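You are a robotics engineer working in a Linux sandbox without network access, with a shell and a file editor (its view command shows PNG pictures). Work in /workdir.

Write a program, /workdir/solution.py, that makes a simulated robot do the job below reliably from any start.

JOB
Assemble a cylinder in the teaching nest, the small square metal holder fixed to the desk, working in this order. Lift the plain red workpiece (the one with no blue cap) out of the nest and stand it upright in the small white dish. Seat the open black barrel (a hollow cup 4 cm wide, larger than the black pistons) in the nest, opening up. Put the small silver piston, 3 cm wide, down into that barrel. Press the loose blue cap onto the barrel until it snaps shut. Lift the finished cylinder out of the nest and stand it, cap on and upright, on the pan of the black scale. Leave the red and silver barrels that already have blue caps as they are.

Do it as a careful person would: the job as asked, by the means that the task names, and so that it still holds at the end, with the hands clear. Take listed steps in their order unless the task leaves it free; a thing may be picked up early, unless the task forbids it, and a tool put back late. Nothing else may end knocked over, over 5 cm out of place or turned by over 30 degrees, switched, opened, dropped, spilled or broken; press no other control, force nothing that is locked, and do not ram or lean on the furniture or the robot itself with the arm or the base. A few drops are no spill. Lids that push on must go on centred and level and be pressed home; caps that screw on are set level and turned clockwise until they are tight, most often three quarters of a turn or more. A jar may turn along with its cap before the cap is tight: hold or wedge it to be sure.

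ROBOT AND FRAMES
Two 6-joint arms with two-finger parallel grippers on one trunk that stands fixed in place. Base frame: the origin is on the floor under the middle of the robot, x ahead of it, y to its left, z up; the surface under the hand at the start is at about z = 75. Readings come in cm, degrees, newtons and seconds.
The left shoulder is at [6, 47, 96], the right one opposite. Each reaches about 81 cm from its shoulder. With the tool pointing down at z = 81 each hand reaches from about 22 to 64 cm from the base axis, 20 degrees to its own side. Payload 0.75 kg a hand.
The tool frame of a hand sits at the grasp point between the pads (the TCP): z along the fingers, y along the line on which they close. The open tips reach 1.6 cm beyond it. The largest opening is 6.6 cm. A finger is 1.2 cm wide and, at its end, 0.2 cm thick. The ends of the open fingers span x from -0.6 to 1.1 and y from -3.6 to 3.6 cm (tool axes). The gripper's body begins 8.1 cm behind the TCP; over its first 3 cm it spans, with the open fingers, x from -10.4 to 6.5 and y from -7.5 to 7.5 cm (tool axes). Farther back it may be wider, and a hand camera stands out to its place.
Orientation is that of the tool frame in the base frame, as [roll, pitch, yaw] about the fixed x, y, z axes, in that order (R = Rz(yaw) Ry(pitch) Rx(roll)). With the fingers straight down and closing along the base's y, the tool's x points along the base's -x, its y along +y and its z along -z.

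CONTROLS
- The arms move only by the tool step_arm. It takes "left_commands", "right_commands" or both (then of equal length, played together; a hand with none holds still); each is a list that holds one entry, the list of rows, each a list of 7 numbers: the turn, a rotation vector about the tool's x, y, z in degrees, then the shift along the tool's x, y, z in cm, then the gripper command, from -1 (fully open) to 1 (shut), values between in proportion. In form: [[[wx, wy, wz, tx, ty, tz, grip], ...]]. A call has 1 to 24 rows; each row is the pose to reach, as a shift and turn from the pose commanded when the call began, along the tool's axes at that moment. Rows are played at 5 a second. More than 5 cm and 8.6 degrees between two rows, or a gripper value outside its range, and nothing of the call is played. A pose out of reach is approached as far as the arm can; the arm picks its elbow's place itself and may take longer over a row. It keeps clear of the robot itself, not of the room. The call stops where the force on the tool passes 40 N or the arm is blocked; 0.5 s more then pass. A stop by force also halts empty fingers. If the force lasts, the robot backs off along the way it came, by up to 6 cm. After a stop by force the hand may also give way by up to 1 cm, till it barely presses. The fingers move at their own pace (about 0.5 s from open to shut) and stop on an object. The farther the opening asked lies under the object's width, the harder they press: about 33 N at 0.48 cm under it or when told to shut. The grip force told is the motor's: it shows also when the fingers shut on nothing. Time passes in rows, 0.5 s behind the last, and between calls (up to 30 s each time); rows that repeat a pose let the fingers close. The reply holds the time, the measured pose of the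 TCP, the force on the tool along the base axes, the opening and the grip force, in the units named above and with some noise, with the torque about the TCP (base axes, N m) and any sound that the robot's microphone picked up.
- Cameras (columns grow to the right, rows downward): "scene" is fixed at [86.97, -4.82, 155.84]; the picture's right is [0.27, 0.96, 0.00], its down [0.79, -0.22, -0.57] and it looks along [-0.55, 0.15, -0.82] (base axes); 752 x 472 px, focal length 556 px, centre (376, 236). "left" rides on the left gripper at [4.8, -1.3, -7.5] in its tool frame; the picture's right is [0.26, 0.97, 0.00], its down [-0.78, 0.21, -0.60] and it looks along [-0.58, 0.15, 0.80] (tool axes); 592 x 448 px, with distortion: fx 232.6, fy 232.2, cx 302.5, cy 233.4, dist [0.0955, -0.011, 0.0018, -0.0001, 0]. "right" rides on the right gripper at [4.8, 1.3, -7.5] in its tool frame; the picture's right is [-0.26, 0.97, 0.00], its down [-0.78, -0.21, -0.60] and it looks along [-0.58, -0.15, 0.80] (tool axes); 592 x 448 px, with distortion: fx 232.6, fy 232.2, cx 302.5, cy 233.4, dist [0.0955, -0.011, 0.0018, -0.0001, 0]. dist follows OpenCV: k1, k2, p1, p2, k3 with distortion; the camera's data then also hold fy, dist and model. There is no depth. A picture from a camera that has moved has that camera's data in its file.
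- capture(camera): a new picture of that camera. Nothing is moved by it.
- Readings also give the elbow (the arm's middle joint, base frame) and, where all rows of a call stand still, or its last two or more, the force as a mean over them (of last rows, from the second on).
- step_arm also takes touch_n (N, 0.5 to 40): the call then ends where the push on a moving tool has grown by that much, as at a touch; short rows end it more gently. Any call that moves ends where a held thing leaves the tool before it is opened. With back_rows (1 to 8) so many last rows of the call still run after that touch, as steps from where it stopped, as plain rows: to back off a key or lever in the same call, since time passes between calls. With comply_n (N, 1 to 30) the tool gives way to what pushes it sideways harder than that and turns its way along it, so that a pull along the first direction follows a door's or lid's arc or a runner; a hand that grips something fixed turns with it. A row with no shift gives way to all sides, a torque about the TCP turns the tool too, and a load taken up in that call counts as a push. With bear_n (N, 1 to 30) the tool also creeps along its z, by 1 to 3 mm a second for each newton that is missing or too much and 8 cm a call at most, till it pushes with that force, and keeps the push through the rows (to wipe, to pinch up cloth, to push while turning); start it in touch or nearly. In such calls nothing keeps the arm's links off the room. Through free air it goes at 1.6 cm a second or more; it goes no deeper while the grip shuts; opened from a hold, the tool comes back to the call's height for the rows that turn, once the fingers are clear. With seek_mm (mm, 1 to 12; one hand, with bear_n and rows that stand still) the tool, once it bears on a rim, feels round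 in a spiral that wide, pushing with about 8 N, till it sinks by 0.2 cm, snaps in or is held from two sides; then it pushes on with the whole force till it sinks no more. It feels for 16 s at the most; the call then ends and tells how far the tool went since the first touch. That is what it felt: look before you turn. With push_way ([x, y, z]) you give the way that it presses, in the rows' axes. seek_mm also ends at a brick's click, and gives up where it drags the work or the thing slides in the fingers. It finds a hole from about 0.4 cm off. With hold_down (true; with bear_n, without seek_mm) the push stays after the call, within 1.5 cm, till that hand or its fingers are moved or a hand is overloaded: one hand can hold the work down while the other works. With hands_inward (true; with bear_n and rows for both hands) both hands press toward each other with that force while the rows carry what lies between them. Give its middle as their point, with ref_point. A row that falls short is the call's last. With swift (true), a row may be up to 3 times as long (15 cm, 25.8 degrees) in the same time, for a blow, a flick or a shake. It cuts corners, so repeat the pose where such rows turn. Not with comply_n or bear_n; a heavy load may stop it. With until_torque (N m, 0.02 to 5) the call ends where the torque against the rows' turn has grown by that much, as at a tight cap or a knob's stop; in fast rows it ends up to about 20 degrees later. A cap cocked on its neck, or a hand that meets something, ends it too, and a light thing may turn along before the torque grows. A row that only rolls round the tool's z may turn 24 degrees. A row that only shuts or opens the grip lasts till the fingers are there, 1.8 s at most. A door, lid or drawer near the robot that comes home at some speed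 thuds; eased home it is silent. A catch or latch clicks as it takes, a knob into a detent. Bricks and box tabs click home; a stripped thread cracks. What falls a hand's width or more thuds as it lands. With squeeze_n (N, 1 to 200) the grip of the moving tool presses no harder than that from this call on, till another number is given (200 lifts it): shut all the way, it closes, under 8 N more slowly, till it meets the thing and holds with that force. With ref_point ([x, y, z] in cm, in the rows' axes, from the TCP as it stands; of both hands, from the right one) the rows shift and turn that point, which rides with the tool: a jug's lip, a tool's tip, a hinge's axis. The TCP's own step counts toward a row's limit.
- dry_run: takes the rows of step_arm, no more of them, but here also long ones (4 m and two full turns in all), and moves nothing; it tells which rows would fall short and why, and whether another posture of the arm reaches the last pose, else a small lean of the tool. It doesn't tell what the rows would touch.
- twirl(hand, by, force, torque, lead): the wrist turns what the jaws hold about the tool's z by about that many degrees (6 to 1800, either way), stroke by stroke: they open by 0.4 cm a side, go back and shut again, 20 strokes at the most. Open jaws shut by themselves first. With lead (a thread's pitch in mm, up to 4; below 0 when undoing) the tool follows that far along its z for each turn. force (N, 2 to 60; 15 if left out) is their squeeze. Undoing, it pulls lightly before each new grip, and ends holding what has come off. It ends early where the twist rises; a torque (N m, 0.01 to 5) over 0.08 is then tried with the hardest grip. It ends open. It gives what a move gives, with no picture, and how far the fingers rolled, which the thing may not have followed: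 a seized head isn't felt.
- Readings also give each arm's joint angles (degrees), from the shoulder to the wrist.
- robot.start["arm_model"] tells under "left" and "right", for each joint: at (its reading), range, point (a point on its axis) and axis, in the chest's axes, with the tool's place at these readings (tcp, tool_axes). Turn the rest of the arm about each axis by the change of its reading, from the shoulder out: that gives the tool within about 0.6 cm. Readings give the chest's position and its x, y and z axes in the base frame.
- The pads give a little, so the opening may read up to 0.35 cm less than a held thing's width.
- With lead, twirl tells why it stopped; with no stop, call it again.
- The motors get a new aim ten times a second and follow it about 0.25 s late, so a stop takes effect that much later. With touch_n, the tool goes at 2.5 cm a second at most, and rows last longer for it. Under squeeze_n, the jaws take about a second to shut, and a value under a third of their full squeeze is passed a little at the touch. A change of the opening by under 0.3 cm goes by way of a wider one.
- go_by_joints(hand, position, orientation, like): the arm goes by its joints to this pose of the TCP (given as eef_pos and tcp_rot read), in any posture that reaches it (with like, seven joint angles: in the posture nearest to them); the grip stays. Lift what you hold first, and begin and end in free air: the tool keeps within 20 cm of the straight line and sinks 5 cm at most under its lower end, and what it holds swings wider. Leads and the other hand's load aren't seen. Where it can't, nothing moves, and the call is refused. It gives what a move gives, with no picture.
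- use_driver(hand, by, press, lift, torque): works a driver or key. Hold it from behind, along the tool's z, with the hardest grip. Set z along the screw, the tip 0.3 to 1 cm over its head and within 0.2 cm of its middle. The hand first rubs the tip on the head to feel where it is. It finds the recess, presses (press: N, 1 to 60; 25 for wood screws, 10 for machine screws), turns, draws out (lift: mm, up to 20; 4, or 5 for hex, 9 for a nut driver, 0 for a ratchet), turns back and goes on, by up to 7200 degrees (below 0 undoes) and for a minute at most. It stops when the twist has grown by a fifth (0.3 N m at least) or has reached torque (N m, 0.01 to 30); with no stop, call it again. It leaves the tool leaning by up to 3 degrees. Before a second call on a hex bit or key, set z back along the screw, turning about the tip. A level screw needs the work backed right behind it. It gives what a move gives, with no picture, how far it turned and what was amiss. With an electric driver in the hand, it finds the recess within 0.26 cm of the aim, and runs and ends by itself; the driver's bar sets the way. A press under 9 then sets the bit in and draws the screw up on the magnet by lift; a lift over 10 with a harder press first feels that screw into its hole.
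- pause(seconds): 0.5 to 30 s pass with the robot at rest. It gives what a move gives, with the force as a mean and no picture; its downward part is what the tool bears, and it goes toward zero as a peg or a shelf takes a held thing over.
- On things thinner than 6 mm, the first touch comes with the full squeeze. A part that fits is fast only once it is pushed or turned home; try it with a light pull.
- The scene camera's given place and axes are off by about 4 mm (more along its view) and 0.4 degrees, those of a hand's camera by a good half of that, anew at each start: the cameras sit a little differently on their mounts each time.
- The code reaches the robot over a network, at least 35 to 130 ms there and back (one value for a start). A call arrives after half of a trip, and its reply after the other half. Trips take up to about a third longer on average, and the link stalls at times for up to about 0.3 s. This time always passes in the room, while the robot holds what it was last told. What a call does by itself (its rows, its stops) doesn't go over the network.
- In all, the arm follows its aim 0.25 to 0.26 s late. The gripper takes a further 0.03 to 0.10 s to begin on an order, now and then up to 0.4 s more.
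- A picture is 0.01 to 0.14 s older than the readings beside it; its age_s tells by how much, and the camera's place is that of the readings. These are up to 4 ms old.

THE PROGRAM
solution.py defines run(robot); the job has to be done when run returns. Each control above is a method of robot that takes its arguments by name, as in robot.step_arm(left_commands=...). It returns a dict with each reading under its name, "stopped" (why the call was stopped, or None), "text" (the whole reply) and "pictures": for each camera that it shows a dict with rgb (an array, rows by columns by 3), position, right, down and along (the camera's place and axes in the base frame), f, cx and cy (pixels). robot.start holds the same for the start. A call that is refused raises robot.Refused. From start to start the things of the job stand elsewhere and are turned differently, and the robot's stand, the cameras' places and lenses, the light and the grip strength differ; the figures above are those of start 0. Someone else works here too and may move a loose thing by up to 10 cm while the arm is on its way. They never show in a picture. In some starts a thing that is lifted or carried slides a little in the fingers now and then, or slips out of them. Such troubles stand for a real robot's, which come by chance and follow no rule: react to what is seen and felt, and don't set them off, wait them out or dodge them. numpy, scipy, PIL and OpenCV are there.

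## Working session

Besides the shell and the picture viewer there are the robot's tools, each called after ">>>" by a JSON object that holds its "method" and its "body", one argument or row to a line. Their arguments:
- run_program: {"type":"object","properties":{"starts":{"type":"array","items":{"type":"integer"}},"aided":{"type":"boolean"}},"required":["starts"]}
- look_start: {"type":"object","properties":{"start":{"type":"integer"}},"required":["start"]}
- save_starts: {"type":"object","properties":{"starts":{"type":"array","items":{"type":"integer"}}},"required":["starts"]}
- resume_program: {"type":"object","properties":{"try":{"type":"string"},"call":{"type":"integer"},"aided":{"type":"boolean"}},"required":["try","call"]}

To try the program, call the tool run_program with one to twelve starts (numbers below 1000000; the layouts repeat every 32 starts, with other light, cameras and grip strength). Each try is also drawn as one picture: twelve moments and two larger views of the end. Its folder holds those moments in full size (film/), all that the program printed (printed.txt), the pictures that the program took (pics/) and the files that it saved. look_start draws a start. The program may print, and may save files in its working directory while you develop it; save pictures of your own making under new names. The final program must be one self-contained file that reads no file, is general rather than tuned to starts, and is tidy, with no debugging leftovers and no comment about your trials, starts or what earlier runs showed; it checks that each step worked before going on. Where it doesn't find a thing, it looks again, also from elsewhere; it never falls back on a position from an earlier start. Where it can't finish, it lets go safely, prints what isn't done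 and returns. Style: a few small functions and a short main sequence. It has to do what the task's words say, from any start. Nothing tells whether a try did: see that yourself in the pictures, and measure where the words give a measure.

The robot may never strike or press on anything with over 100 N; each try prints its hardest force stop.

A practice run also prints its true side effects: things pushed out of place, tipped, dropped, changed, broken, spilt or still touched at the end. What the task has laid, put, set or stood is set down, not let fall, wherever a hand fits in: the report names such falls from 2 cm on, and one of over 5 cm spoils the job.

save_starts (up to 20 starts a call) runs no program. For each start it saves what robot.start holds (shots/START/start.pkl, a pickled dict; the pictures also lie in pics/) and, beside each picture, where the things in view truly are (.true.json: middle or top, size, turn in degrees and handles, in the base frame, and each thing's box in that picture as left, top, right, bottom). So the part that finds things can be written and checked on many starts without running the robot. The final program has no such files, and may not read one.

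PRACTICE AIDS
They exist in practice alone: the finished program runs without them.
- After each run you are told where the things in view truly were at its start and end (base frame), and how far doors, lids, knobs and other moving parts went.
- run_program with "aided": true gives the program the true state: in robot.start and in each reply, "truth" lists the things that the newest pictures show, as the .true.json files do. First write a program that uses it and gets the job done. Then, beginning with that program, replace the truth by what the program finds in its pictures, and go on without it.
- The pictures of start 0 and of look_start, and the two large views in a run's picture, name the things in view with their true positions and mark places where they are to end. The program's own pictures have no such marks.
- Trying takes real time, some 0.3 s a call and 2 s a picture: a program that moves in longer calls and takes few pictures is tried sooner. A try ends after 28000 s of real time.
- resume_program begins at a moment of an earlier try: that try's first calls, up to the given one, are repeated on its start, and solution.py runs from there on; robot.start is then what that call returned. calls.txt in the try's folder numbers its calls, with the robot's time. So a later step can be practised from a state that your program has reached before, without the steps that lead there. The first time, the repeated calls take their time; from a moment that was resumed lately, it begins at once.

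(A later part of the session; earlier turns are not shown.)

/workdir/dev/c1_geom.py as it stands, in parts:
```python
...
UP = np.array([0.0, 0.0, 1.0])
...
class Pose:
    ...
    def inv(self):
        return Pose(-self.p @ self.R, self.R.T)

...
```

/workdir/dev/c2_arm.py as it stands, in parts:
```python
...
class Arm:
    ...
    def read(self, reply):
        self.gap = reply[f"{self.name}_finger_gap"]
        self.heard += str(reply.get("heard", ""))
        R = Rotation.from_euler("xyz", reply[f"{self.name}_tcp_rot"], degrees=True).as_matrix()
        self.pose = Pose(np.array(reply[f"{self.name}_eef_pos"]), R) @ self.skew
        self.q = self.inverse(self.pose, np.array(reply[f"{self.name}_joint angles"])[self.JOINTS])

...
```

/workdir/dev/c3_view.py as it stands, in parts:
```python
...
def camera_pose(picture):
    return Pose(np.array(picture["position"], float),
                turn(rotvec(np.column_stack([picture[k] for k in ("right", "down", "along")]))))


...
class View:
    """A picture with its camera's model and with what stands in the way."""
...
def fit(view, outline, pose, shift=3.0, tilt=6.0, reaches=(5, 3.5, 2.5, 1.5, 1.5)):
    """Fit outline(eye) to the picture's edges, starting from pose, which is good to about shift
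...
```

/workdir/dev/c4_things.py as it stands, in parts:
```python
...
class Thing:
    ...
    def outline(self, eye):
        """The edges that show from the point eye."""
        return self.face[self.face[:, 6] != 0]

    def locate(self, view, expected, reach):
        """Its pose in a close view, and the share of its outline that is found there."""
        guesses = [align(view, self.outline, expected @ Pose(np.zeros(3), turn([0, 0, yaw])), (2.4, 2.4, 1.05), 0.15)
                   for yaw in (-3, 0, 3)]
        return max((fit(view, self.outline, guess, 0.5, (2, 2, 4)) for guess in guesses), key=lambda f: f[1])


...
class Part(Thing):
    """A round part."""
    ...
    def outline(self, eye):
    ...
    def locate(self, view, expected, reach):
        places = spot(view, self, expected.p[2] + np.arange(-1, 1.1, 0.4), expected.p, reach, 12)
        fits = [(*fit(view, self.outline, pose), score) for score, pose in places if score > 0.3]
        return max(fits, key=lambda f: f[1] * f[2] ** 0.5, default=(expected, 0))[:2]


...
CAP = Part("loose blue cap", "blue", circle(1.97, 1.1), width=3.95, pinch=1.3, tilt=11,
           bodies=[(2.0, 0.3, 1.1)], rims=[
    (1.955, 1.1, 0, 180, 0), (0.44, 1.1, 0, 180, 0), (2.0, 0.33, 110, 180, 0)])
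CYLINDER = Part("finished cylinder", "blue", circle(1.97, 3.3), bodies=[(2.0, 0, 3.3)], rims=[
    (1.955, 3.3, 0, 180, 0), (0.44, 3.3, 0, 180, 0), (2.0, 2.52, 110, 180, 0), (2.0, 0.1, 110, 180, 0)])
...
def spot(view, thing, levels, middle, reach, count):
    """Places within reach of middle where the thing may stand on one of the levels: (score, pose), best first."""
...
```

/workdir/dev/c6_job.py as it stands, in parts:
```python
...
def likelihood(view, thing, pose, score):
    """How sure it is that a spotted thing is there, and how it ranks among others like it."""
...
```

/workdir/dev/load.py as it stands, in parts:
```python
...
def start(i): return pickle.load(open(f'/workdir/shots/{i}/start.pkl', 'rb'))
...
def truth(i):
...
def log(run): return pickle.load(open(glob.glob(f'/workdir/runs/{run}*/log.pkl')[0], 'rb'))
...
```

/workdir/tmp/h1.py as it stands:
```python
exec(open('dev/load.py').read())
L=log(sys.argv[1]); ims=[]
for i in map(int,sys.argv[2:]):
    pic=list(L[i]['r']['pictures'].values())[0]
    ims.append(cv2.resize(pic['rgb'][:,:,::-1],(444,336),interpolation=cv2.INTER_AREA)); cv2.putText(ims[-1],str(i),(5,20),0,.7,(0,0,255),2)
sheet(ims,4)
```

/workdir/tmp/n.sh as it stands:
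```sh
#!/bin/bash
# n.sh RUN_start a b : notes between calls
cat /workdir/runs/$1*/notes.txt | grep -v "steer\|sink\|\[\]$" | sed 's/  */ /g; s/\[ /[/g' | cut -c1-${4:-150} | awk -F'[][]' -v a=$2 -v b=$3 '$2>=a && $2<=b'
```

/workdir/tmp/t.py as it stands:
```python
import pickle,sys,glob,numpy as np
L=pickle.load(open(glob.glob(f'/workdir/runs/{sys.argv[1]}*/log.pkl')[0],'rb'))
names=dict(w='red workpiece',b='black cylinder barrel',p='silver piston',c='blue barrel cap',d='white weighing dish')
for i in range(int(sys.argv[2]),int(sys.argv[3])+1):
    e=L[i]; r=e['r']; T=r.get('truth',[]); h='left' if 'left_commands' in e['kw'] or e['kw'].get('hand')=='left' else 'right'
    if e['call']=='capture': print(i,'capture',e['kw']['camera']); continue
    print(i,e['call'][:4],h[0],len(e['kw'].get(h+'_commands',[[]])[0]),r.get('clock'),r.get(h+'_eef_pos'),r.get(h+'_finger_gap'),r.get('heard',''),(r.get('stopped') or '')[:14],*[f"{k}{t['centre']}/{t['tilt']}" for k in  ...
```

View /workdir/tmp/z.png

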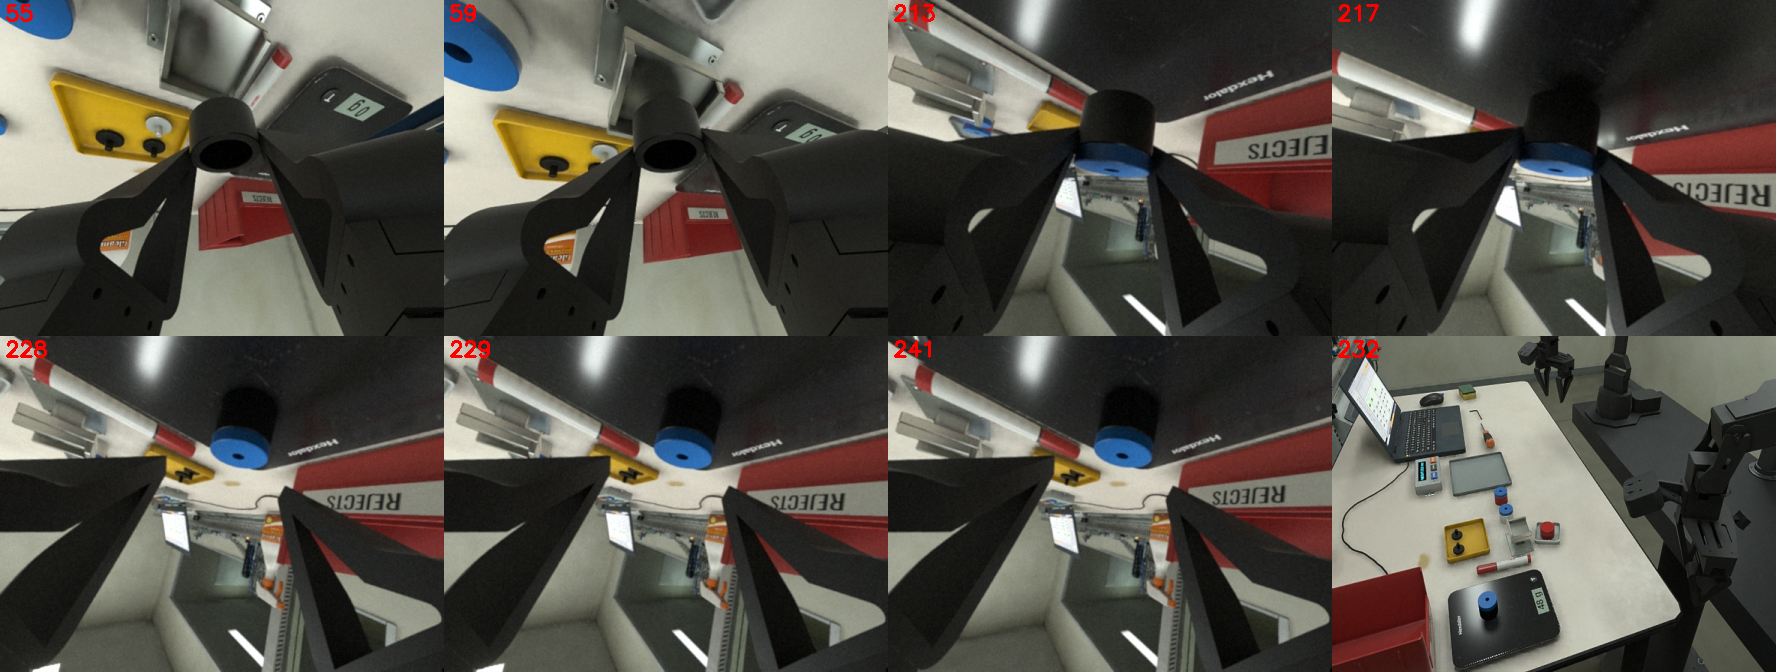

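```bash
cd /workdir && tmp/n.sh 023_start7 74 122 130 | grep -v "held"; python3 tmp/t.py 023_start7 76 81 p | cut -c1-120; python3 tmp/t.py 023_start7 96 104 bp | cut -c1-150;  tmp/n.sh 023_start4 36 50 130; python3 tmp/t.py 023_start4 39 47 b | cut -c1-120; tmp/n.sh 023_start12 120 140 200 | grep -v held; python3 tmp/h1.py 023_start7 78 80 96 98 100 102 103 115
```

```text
[75] sight silver piston [(0.67, 0.67, [60.0, -3.5, 75.2]), (0.22, 0.22, [48.1, 19.7, 75.2]), (0.19, 0.19, [47.2, 1.6, 75.2]), (0.
[75] plan silver piston right [(10.5, 46, [34.0, 60.0, 58.0, 42.0, 24.0, -52.0]), (2.1, 22, [46.0, 48.0, 60.0, 3.0, 51.0, -2.0])]
[78] right measure silver piston [59.96 -3.55 75.2 ] [0. 0.] 0
[80] right measure silver piston [59.96 -3.55 75.2 ] [0. 0.] 0
[80] TROUBLE the silver piston is not at [60. -3.5 75.2]
[83] sight silver piston [(0.68, 0.68, [59.6, -9.7, 75.2]), (0.22, 0.22, [48.1, 19.7, 75.2]), (0.18, 0.18, [47.2, 1.6, 75.2]), (0.
[83] plan silver piston right [(7.2, 46, [26.0, 56.0, 67.0, 57.0, 34.0, -81.0]), (2.1, 22, [46.0, 48.0, 60.0, 3.0, 51.0, -2.0])]
[85] right measure silver piston [60.61 -10.04 76.25] [-4.01 -2.17] 0.82
[87] right follow silver piston [60.19 -10.41 76.14] [0.16 0.29] 0.83 skew [0.27 3.12 0.94]
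[89] right follow silver piston [60.24 -10.42 76.14] [0.1 0.15] 0.69 skew [0.28 2.79 0.92]
[91] right follow silver piston [60.5 -10.06 76.02] [0.53 0.96] 0.53 skew [0.3 2.62 0.9 ]
[93] grasp [-0.03 -0.07 -0.09] [1.42 -0.07 2.18]
[99] right measure black barrel [48.13 -1.54 78.06] [-0.03 -1.24] 0.25
[101] right measure black barrel [48.1 -0.83 77.19] [3.8 -4.24] 0.36
[109] set down [0.24 -0.06 0.07]
[112] TROUBLE the black barrel is not at [48.4 -1.4 78.8]
[114] right measure black barrel [48.08 -1.49 78.87] [2.81 -0.16] 0.82
[114] inspect black barrel [0.02 -0.1 0.13]
[115] piston light 0.14
[115] TROUBLE the piston is not in the barrel
[118] sight silver piston [(0.69, 0.69, [60.2, -9.3, 75.2]), (0.22, 0.22, [48.1, 19.7, 75.2]), (0.18, 0.18, [47.2, 1.6, 75.2]), (0
[118] plan silver piston right [(7.6, 46, [26.0, 57.0, 64.0, 56.0, 35.0, -80.0]), (2.1, 22, [46.0, 48.0, 60.0, 3.0, 51.0, -3.0])]
[121] right measure silver piston [61.1 -9.7 76.29] [-3.13 -2.15] 0.88
76 step r 24 135.6 [58.39, -5.69, 87.38] 6.55   p[59.7, -3.5, 76.4]/0
77 step r 5 137.2 [58.45, -5.63, 82.6] 6.55   p[59.4, -9.5, 76.4]/0
78 capture right
79 step r 7 139.4 [58.47, -5.77, 86.82] 6.55   p[59.4, -9.5, 76.4]/0
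80 capture right
81 step r 24 145.1 [35.22, -34.02, 97.97] 6.55   p[59.4, -9.5, 76.4]/0
96 step r 8 167.4 [60.35, -10.76, 81.58] 0.62   b[48.3, -1.1, 80.0]/0 p[59.5, -9.7, 79.4]/2
97 capture right
98 step r 23 173.4 [50.04, -0.06, 89.04] 0.62   b[48.3, -1.1, 80.0]/0 p[49.6, 0.2, 87.4]/20
99 capture right
100 step r 6 175.6 [49.84, 0.1, 92.57] 0.62   b[48.3, -1.1, 80.0]/0 p[49.5, 0.3, 90.9]/20
101 capture right
102 step r 23 181.4 [60.8, -10.11, 81.86] 0.62   b[48.3, -1.1, 80.0]/0 p[60.0, -9.1, 79.6]/1
103 step r 6 183.3 [60.76, -9.93, 79.82] 0.62   b[48.3, -1.1, 80.0]/0 p[60.0, -9.0, 77.6]/2
104 step r 5 184.9 [60.9, -10.12, 79.78] 0.62   b[48.3, -1.1, 80.0]/0 p[60.1, -9.1, 77.5]/2
[38] sight black barrel [(0.55, 0.55, [59.0, -12.1, 75.2]), (0.19, 0.19, [60.1, -9.1, 75.2])]
[38] plan black barrel right [(1.8, 34, [30.0, 50.0, 71.0, 22.0, 27.0, -35.0]), (2.1, 34, [49.0, 51.0, 63.0, -0.0, 33.0, -0.0])]
[41] right calibrate [0.08 0.11 0.01] 0.99
[41] right measure black barrel [57.69 -11.08 74.91] [1.09 -0.34] 0.87
[43] right follow black barrel [57.85 -11.16 75.04] [-0.31 -0.53] 0.17 skew [0.86 -0.46 -0.58]
[44] right measure black barrel [57.85 -11.13 74.9 ] [-0. -0.] 0
[44] TROUBLE the black barrel is not at [57.9 -11.1 74.9]
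[47] sight black barrel [(0.39, 0.39, [61.2, -16.8, 75.2]), (0.23, 0.23, [62.2, -13.8, 75.2])]
[47] plan black barrel right [(1.7, 34, [35.0, 52.0, 68.0, -32.0, 36.0, 58.0]), (2.1, 34, [49.0, 51.0, 62.0, 2.0, 34.0, -1.0])]
[50] right measure black barrel [60.37 -15.69 75.07] [-0.65 -0.19] 0.73
39 step r 24 73.1 [57.57, -13.94, 83.24] 6.59   b[57.9, -11.5, 76.2]/0
40 step r 1 73.9 [57.56, -13.95, 83.21] 6.59   b[57.9, -11.5, 76.2]/0
41 capture right
42 step r 8 77.1 [57.51, -11.4, 80.99] 5.59   b[60.2, -16.1, 76.2]/0
43 capture right
44 capture right
45 step r 24 82.8 [35.09, -33.96, 98.03] 6.59   b[60.2, -16.1, 76.2]/0
46 step r 4 84.2 [35.01, -34.01, 98.02] 6.59   b[60.2, -16.1, 76.2]/0
47 capture scene
[120] right measure black barrel [43.86 -1.15 78.52] [0.57 0.8 ] 0.61
[120] inspect black barrel [0.19 0.19 0.15]
[121] piston light 0.56
[123] sight loose blue cap [(0.78, 0.04, [45.7, -9.8, 75.2]), (0.75, -0.02, [45.7, -18.1, 75.2])]
[123] plan loose blue cap right [(1.3, 28, [38.0, 40.0, 90.0, 26.0, 30.0, -54.0]), (0.8, 17, [51.0, 46.0, 61.0, -2.0, 58.0, 2.0])]
[125] right measure loose blue cap [44.54 -10.73 76.96] [1.75 -0.44] 0.83
[127] right measure loose blue cap [44.5 -10.79 76.92] [1.81 -0.16] 0.89
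[127] TROUBLE the loose blue cap is not at [45.7 -9.8 75.2]
[129] sight loose blue cap [(0.75, -0.02, [45.7, -18.1, 75.2])]
[129] plan loose blue cap right [(1.6, 28, [43.0, 34.0, 103.0, -36.0, 28.0, 67.0]), (0.8, 17, [51.0, 46.0, 61.0, -2.0, 58.0, 2.0])]
[131] right measure loose blue cap [46.33 -19.11 76.92] [3.97 -1.4 ] 0.44
[133] right measure loose blue cap [45.91 -19.1 77.29] [-3.44 0.09] 0.8
[133] TROUBLE the loose blue cap is not at [45.7 -18.1 75.2]
[138] sight loose blue cap [(0.76, 0.26, [58.9, -18.7, 75.2])]
[138] plan loose blue cap right [(0.9, 28, [29.0, 47.0, 76.0, -3.0, 32.0, 4.0]), (0.8, 17, [51.0, 46.0, 61.0, -2.0, 58.0, 2.0])]Traceback (most recent call last):
  File "/workdir/tmp/h1.py", line 4, in <module>
    pic=list(L[i]['r']['pictures'].values())[0]
        ~~~~~~~~~~~~~~~~~~~~~~~~~~~~~~~~~~~~^^^
IndexError: list index out of range
```

View /workdir/tmp/z.png

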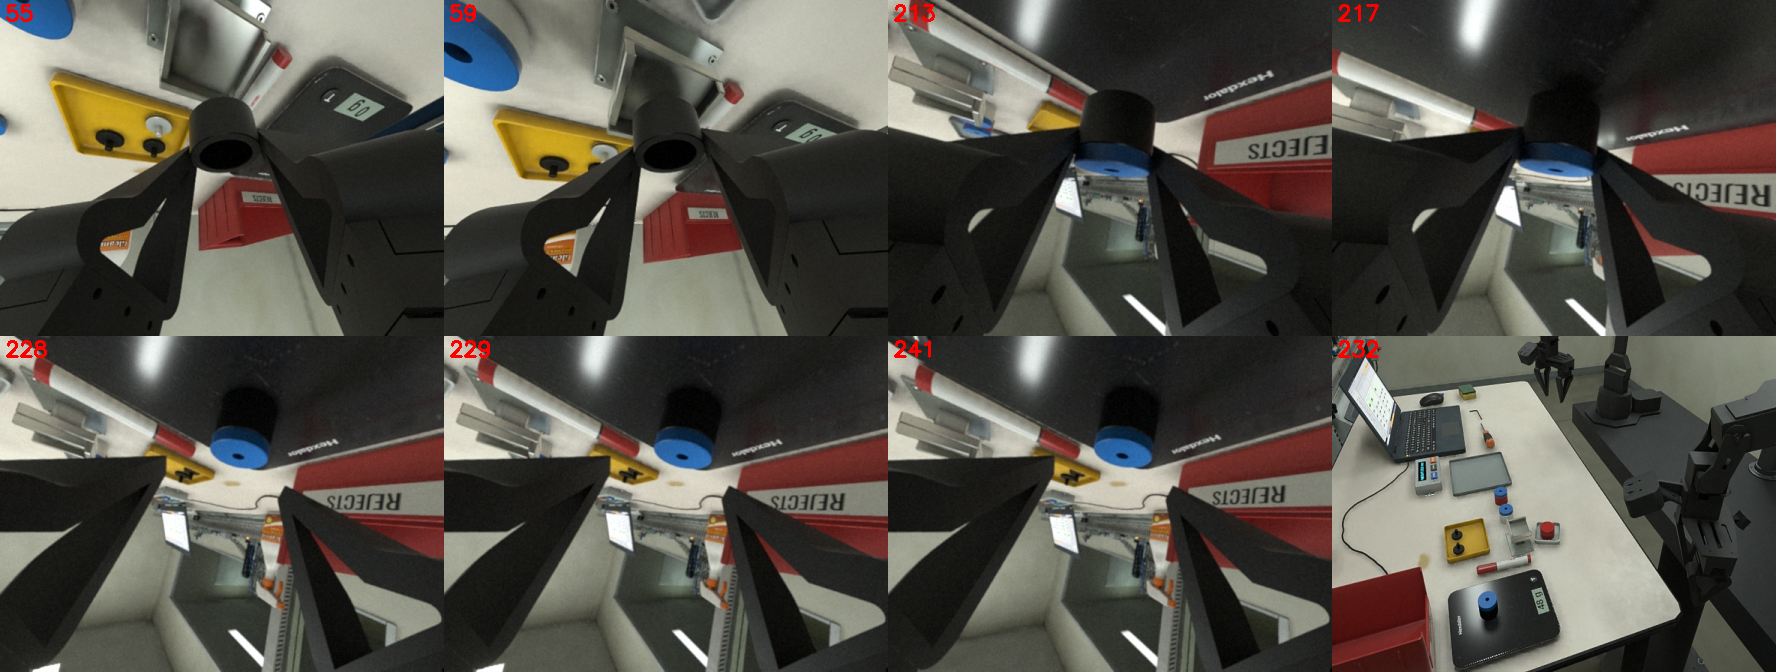

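```bash
cd /workdir && tmp/n.sh 023_start7 121 160 130; tmp/n.sh 023_start7 96 102 130; python3 tmp/h1.py 023_start7 91 97 99 101 114 $(grep "black barrel" runs/023_start7/notes.txt | awk -F'[][]' '$2>125 && $2<150 {print $2}' | head -3 | tr '\n' ' ')
```

```text
[121] right measure silver piston [61.1 -9.7 76.29] [-3.13 -2.15] 0.88
[123] right follow silver piston [60.76 -10.01 76.15] [-0.1 0.11] 0.92 skew [1.02 2.99 1.44]
[125] right follow silver piston [60.77 -10.02 76.17] [0.03 0.16] 0.85 skew [0.93 2.94 1.54]
[127] right follow silver piston [60.81 -10. 76.16] [-0.21 0.21] 0.71 skew [0.9 2.78 1.57]
[127] grasp [-0.01 -0.01 -0.07] [1.43 -0.01 2.2 ]
[131] right held [1.44 0. 2.14] [-0.71 -0. -0.7 ] 0.87 0.62
[133] right held [1.45 -0. 2.1 ] [-0.71 0. -0.7 ] 0.9 0.62
[133] right measure black barrel [47.82 -1.65 79.06] [3.83 1.12] 0.77
[135] right held [1.45 0. 2.12] [-0.71 0. -0.7 ] 0.92 0.62
[135] right follow black barrel [48.14 -1.52 78.93] [3.29 0.95] 0.68 skew [1.49 1.31 1.45]
[137] right held [1.45 0. 2.12] [-0.71 0. -0.7 ] 0.94 0.62
[137] right follow black barrel [48.35 -1.42 78.98] [0.77 -0.8 ] 0.75 skew [2.16 0.15 1.16]
[145] insert [-0.05 -0.06 -1.06]
[150] right measure black barrel [48.49 -1.35 78.99] [0.6 0.62] 0.75
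[150] inspect black barrel [0.19 0.19 0.04]
[151] piston light 0.43
[154] sight loose blue cap [(0.81, 0.16, [65.4, -18.8, 75.2]), (0.76, -0.04, [49.2, -12.5, 75.2]), (0.73, -0.05, [49.3, -20.8, 75.
[154] plan loose blue cap right [(2.6, 40, [21.0, 54.0, 67.0, 35.0, 26.0, -49.0]), (0.9, 29, [46.0, 44.0, 70.0, 5.0, 38.0, -6.0])]
[157] right measure loose blue cap [65.75 -19.83 75.49] [-1.7 -0.54] 0.87
[159] right follow loose blue cap [65.54 -19.89 75.44] [0.02 0. ] 0.88 skew [2.05 0.96 1.45]
[97] right held [1.76 -0.07 2. ] [-0.78 0.02 -0.63] 0.78 0.62
[99] right held [1.75 -0.02 1.75] [-0.74 0.01 -0.67] 0.91 0.62
[99] right measure black barrel [48.13 -1.54 78.06] [-0.03 -1.24] 0.25
[101] right held [1.76 -0.02 1.73] [-0.74 0.01 -0.67] 0.9 0.62
[101] right measure black barrel [48.1 -0.83 77.19] [3.8 -4.24] 0.36
```

View /workdir/tmp/z.png

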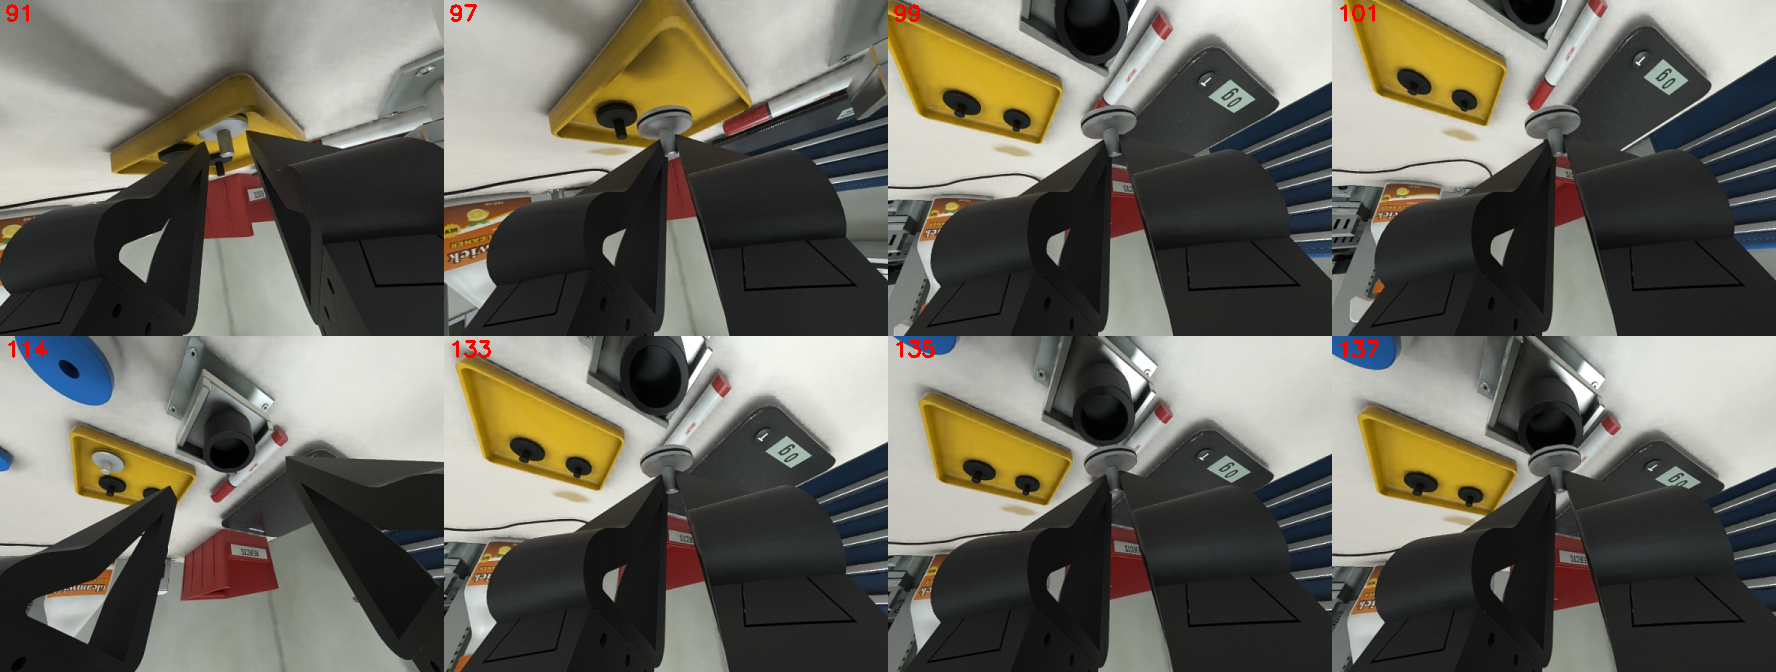

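```bash
cd /workdir && cat dev/load.py; cat tmp/f3.py
```

```text
import glob, pickle, json, sys, time
def note(*a): pass
for _f in sorted(glob.glob('/workdir/dev/c[0-9]_*.py')): exec(compile(open(_f).read(), _f, 'exec'))
np.set_printoptions(suppress=True, linewidth=200, precision=2)
def start(i): return pickle.load(open(f'/workdir/shots/{i}/start.pkl', 'rb'))
def things(i):
    out = []
    for c in ['scene', 'left', 'right']: out += json.load(open(f'/workdir/shots/{i}/pics/000_{c}.true.json'))['things']
    return out
def truth(i):
    out = {}
    for t in things(i):
        n = t['name'] + ('' if 'centre' in t else ' top')
        if n == 'blue barrel cap' and t['centre'][2] > 76.5: n = 'capped'
        out[n] = t
    if 'teaching nest on the desk top' in out:
        N = np.array(out['teaching nest on the desk top']['top'])
        for n, d in (('parts scale', (8.5, 19.5, -2.9)), ('silver piston', (11.2, -2, -2.4)), ('blue barrel cap', (16.5, -17.5, -3.25))):
            out.setdefault(n, dict(centre=(N + d).tolist()))
    return out
def log(run): return pickle.load(open(glob.glob(f'/workdir/runs/{run}*/log.pkl')[0], 'rb'))
def draw(view, items, box=None, k=3, gamma=0.8, size=70, text=None):
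    """items: list of (outline, pose)"""
    pts = [view.project((pose @ o(pose.inv @ view.pose.p)[:, :3])[view.shows(pose @ o(pose.inv @ view.pose.p)[:, :3])]) for o, pose in items]
    c = view.project(items[0][1] @ items[0][0](np.array([9., 0, 9]))[:, :3].mean(0)) if box is None else np.array(box)
    x, y = np.clip(c - size, -390, 500).astype(int)
    im = cv2.copyMakeBorder(view.picture['rgb'], 400, 600, 400, 600, 0)[y + 400:y + 400 + 2 * size, x + 400:x + 400 + 2 * size, ::-1]
    im = cv2.resize((255 * (im / 255) ** gamma).astype('uint8'), None, fx=k, fy=k, interpolation=cv2.INTER_CUBIC)
    for P, col in zip(pts, [(0, 255, 0), (255, 0, 255), (0, 255, 255)] * 3):
        for q in P: cv2.circle(im, tuple((((q - [x, y] + .5) * k - .5) * 16).round().astype(int)), 12, col, -1, cv2.LINE_AA, 4)
    if text: cv2.putText(im, text, (3, 16), 0, 0.55, (0, 0, 255), 2)
    return im
def sheet(ims, cols, path='/workdir/tmp/z.png'):
    ims = list(ims) + [np.zeros_like(ims[0])] * (-len(ims) % cols)
    cv2.imwrite(path, np.vstack([np.hstack(ims[k:k + cols]) for k in range(0, len(ims), cols)]))
def views(L, name, err=(0, 0, 0)):
    """index -> View of hand camera, tool pose from the camera pose (no skew)"""
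    s = L[0]['r']; gap = OPEN; out = {}
    mount = Pose(np.array(s[name + '_eef_pos']), Rotation.from_euler('xyz', s[name + '_tcp_rot'], degrees=True).as_matrix()).inv @ camera_pose(s['pictures'][name])
    for i, l in enumerate(L):
        gap = l['r'].get(name + '_finger_gap', gap)
        if l['call'] == 'capture' and l['kw']['camera'] == name:
            pic = l['r']['pictures'][name]; tool = camera_pose(pic) @ mount.inv
            v = View(pic, tool @ (mount + np.array(err)), tool, gap); v.truth = l['r'].get('truth')
            out[i] = v
    return out
class _Fake: Refused = KeyError
def joints(L, name):
    """call index -> (commanded joints per row, joints before, joints after, pose after)"""
    r = _Fake(); r.start = L[0]['r']; arm = Arm(r, name); out = {}; cmd = None
    for i, l in enumerate(L[1:], 1):
        q0 = arm.q.copy()
        if l['call'] == 'go_by_joints' and l['kw']['hand'] == name:
            cmd = Pose(np.array(l['kw']['position']), Rotation.from_euler('xyz', l['kw']['orientation'], degrees=True).as_matrix()); arm.read(l['r'])
        elif l['call'] == 'step_arm' and name + '_commands' in l['kw']:
            poses = [cmd @ Pose(np.array(x[3:6]), turn(x[:3])) for x in l['kw'][name + '_commands'][0]]; cmd = poses[-1]
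            arm.read(l['r']); qs = []; q = arm.q
            for p in poses[::-1]: q = arm.inverse(p, q); qs.append(q)
            out[i] = (np.array(qs[::-1]), q0, arm.q.copy(), arm.pose)
    return out, arm
exec(open('dev/load.py').read())
class Fake: Refused=KeyError
for i in map(int,sys.argv[1:]):
    r=Fake(); r.start=start(i); job=Job(r); v=View(r.start['pictures']['scene']); t=truth(i); out=f'{i:2d}'
    N=[]
    note=lambda *a: N.append(a)
    for th,name in ((WORKPIECE,'red workpiece'),(DISH,'white weighing dish'),(BARREL,'black cylinder barrel'),(PISTON,'silver piston'),(CAP,'blue barrel cap'),(SCALE,'parts scale'),(CYLINDER,None)):
        N.clear(); P=list(job.sightings(v,th)); 
        if th is WORKPIECE: job.nest=P[0].p
        rows=sorted([x for n in N for x in n[2]],key=lambda x:-x[1])
        c=t[name]['centre'] if name in t else [0,0,0]
        out+=f' | {th.name[-6:]} '+' '.join(f"{'*' if np.linalg.norm(np.subtract(x[2],c)[:2])<2.5 else ''}{x[0]:.2f}"[0:].replace('0.','.') for x in rows[:3])
    print(out,flush=True)
```

```bash
cd /workdir && cat > tmp/k3.py <<'E'
exec(open('dev/load.py').read())
import re
def lview(L,i,name):
    st=L[i].get('state') or L[i-1]['state']; h=st['hands'][name=='right']; s=L[0]['r']
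    mount = Pose(np.array(s[name + '_eef_pos']), Rotation.from_euler('xyz', s[name + '_tcp_rot'], degrees=True).as_matrix()).inv @ camera_pose(s['pictures'][name])
    gap=next(x['r'][name+'_finger_gap'] for x in L[i::-1] if name+'_finger_gap' in x['r'])
    pic=L[i]['r']['pictures'][name]; tool=camera_pose(pic)@mount.inv@Pose(*h['skew'])
    return View(pic,tool@Pose(*h['eye']),tool,gap)
if __name__=='__main__':
  for d in sorted(glob.glob('/workdir/runs/023_*')):
    L=pickle.load(open(d+'/log.pkl','rb'))
    for l in open(d+'/notes.txt'):
        m=re.match(r'\[(\d+)\] (\w+) measure (loose blue cap|finished cylinder) \[(.*?)\]',l)
        if m and float(l.split()[-1])>0.4:
            i=int(m[1]); v=lview(L,i,m[2]); p=np.array(m[4].split(),float)+(m[3]!='loose blue cap')*2.2*UP
            pose,own=CAP.locate(v,Pose(p),2)
            cyl=fit(v,CYLINDER.outline,pose+-2.2*UP,0.1,1,(2.5,1.5,1.5))[1]
            def wall(eye):
                o=Part('w',bodies=[(2,0,2.2)],rims=[(2.0,0.1,110,180,0)]).outline(eye); return o
            w=fit(v,wall,pose+-2.2*UP,0.05,1,(2.5,1.5))[1]
            print(d[-7:],i,m[3][:5],p.round(1),'own %.2f cyl %.2f wall %.2f'%(own,cyl,w))
E
python3 tmp/k3.py | grep -v "finis" ; python3 tmp/k3.py | grep finis | awk '{print $(NF-4),$(NF-2),$NF}' | tr '\n' ';'
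```

```text
_start1 122 loose [ 65.2 -23.7  74.7] own 0.84 cyl 0.66 wall 0.21
start10 120 loose [ 65.3 -24.4  75. ] own 0.79 cyl 0.60 wall 0.18
start11 110 loose [ 65.2 -18.3  75.2] own 0.78 cyl 0.61 wall 0.16
start12 125 loose [ 44.5 -10.7  77. ] own 0.83 cyl 0.77 wall 0.62
start12 127 loose [ 44.5 -10.8  76.9] own 0.89 cyl 0.78 wall 0.56
start12 131 loose [ 46.3 -19.1  76.9] own 0.79 cyl 0.76 wall 0.68
start12 133 loose [ 45.9 -19.1  77.3] own 0.80 cyl 0.73 wall 0.72
start12 141 loose [ 60.1 -18.7  74.8] own 0.79 cyl 0.61 wall 0.18
start13 115 loose [ 64.4 -17.   75.6] own 0.79 cyl 0.61 wall 0.25
start14 119 loose [ 69.8 -23.7  75.2] own 0.74 cyl 0.57 wall 0.16
_start2 178 loose [ 65.2 -24.7  75.3] own 0.79 cyl 0.64 wall 0.21
_start4 124 loose [ 64.6 -13.6  74.8] own 0.90 cyl 0.78 wall 0.20
_start6 154 loose [ 70.1 -23.8  74.6] own 0.80 cyl 0.61 wall 0.16
_start7 157 loose [ 65.8 -19.8  75.5] own 0.87 cyl 0.69 wall 0.21
_start8 111 loose [ 64.9 -23.6  75.5] own 0.85 cyl 0.68 wall 0.29
_start9 113 loose [ 60.2 -19.3  75. ] own 0.84 cyl 0.67 wall 0.23
0.81 0.79 0.79;0.83 0.76 0.69;0.84 0.80 0.81;0.67 0.69 0.81;0.81 0.74 0.59;0.87 0.80 0.68;0.70 0.67 0.69;0.82 0.76 0.70;0.88 0.85 0.81;0.68 0.72 0.88;0.83 0.75 0.59;0.82 0.73 0.50;0.78 0.65 0.36;0.83 0.76 0.69;0.84 0.76 0.58;0.76 0.69 0.59;0.83 0.79 0.71;0.77 0.75 0.77;0.61 0.62 0.66;0.81 0.79 0.77;0.83 0.75 0.59;0.66 0.63 0.59;0.91 0.77 0.46;0.85 0.79 0.53;0.74 0.72 0.84;0.81 0.76 0.67;0.82 0.75 0.63;0.69 0.62 0.42;0.76 0.68 0.29;0.71 0.63 0.45;0.91 0.89 0.00;0.71 0.63 0.44;0.71 0.64 0.55;0.71 0.64 0.48;0.67 0.59 0.36;0.85 0.80 0.75;0.84 0.79 0.64;0.69 0.67 0.68;0.84 0.80 0.73;0.83 0.72 0.50;0.78 0.71 0.78;0.79 0.71 0.88;0.80 0.61 0.14;0.84 0.72 0.27;0.75 0.60 0.18;0.78 0.58 0.17;0.83 0.63 0.17;0.75 0.58 0.17;0.80 0.61 0.19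;0.78 0.59 0.18;0.78 0.61 0.15;0.71 0.66 0.25;0.82 0.79 0.75;0.81 0.72 0.45;0.77 0.70 0.56;
```

```bash
cd /workdir && cat > tmp/k4.py <<'E'
exec(open('dev/load.py').read())
class Fake: Refused=KeyError
W=Part('w',bodies=[(2,-2.2,0)],rims=[(2.0,-2.1,110,180,0)])
for i in range(20):
    r=Fake(); r.start=start(i); v=View(r.start['pictures']['scene']); t=truth(i); out=f'{i:2d}'
    c=t['blue barrel cap']['centre']
    for score,pose in spot(v,CAP,[75.2],np.array([48,-2,75.2]),40,6):
        sure,rank=likelihood(v,CAP,pose,score)
        if sure>0.2:
            own=fit(v,CAP.outline,pose,[1,1,.5],[2,2,5],(2.5,1.5,1.5))[0]
            ray=v.pose.p-own.p-1.1*UP
            w=fit(v,W.outline,own+2.2*ray/ray[2],0.05,1,(2.5,1.5))[1]
            out+=f"  {'*' if np.linalg.norm((pose.p-c)[:2])<2.5 else ' '}{rank:5.2f}/{w:.2f}"
    print(out,flush=True)
E
python3 tmp/k4.py
```

```text
 0  * 0.12/0.26    0.01/0.71   -0.04/0.87
 1  * 0.24/0.22    0.05/0.59   -0.06/1.00
 2   -0.10/0.99   -0.03/0.83  * 0.04/0.58
 3    0.01/0.83  * 0.27/0.29   -0.04/0.92
 4  * 0.28/0.10   -0.03/0.94   -0.04/0.97
 5  * 0.15/0.31   -0.04/0.73    0.06/0.55
 6  * 0.17/0.52    0.01/0.81   -0.03/0.83
 7  * 0.15/0.48   -0.05/0.92   -0.05/0.98
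 8   -0.01/0.84  * 0.23/0.33   -0.05/0.95
 9  * 0.22/0.21   -0.01/0.92   -0.04/0.98
10  * 0.21/0.22    0.01/0.88   -0.05/0.99
11   -0.05/0.89    0.05/0.64  * 0.16/0.15
12    0.05/0.67  * 0.27/0.21   -0.03/0.91
13   -0.03/0.87    0.02/0.80  * 0.16/0.28
14  * 0.16/0.31   -0.07/0.97   -0.01/0.80
15   -0.05/0.93   -0.01/0.80  * 0.18/0.47
16    0.03/0.72   -0.05/0.97  * 0.16/0.48
17   -0.05/0.89  * 0.19/0.25   -0.00/0.87
18   -0.05/0.83    0.04/0.66  * 0.15/0.47
19   -0.09/0.92  * 0.18/0.30    0.01/0.75
```

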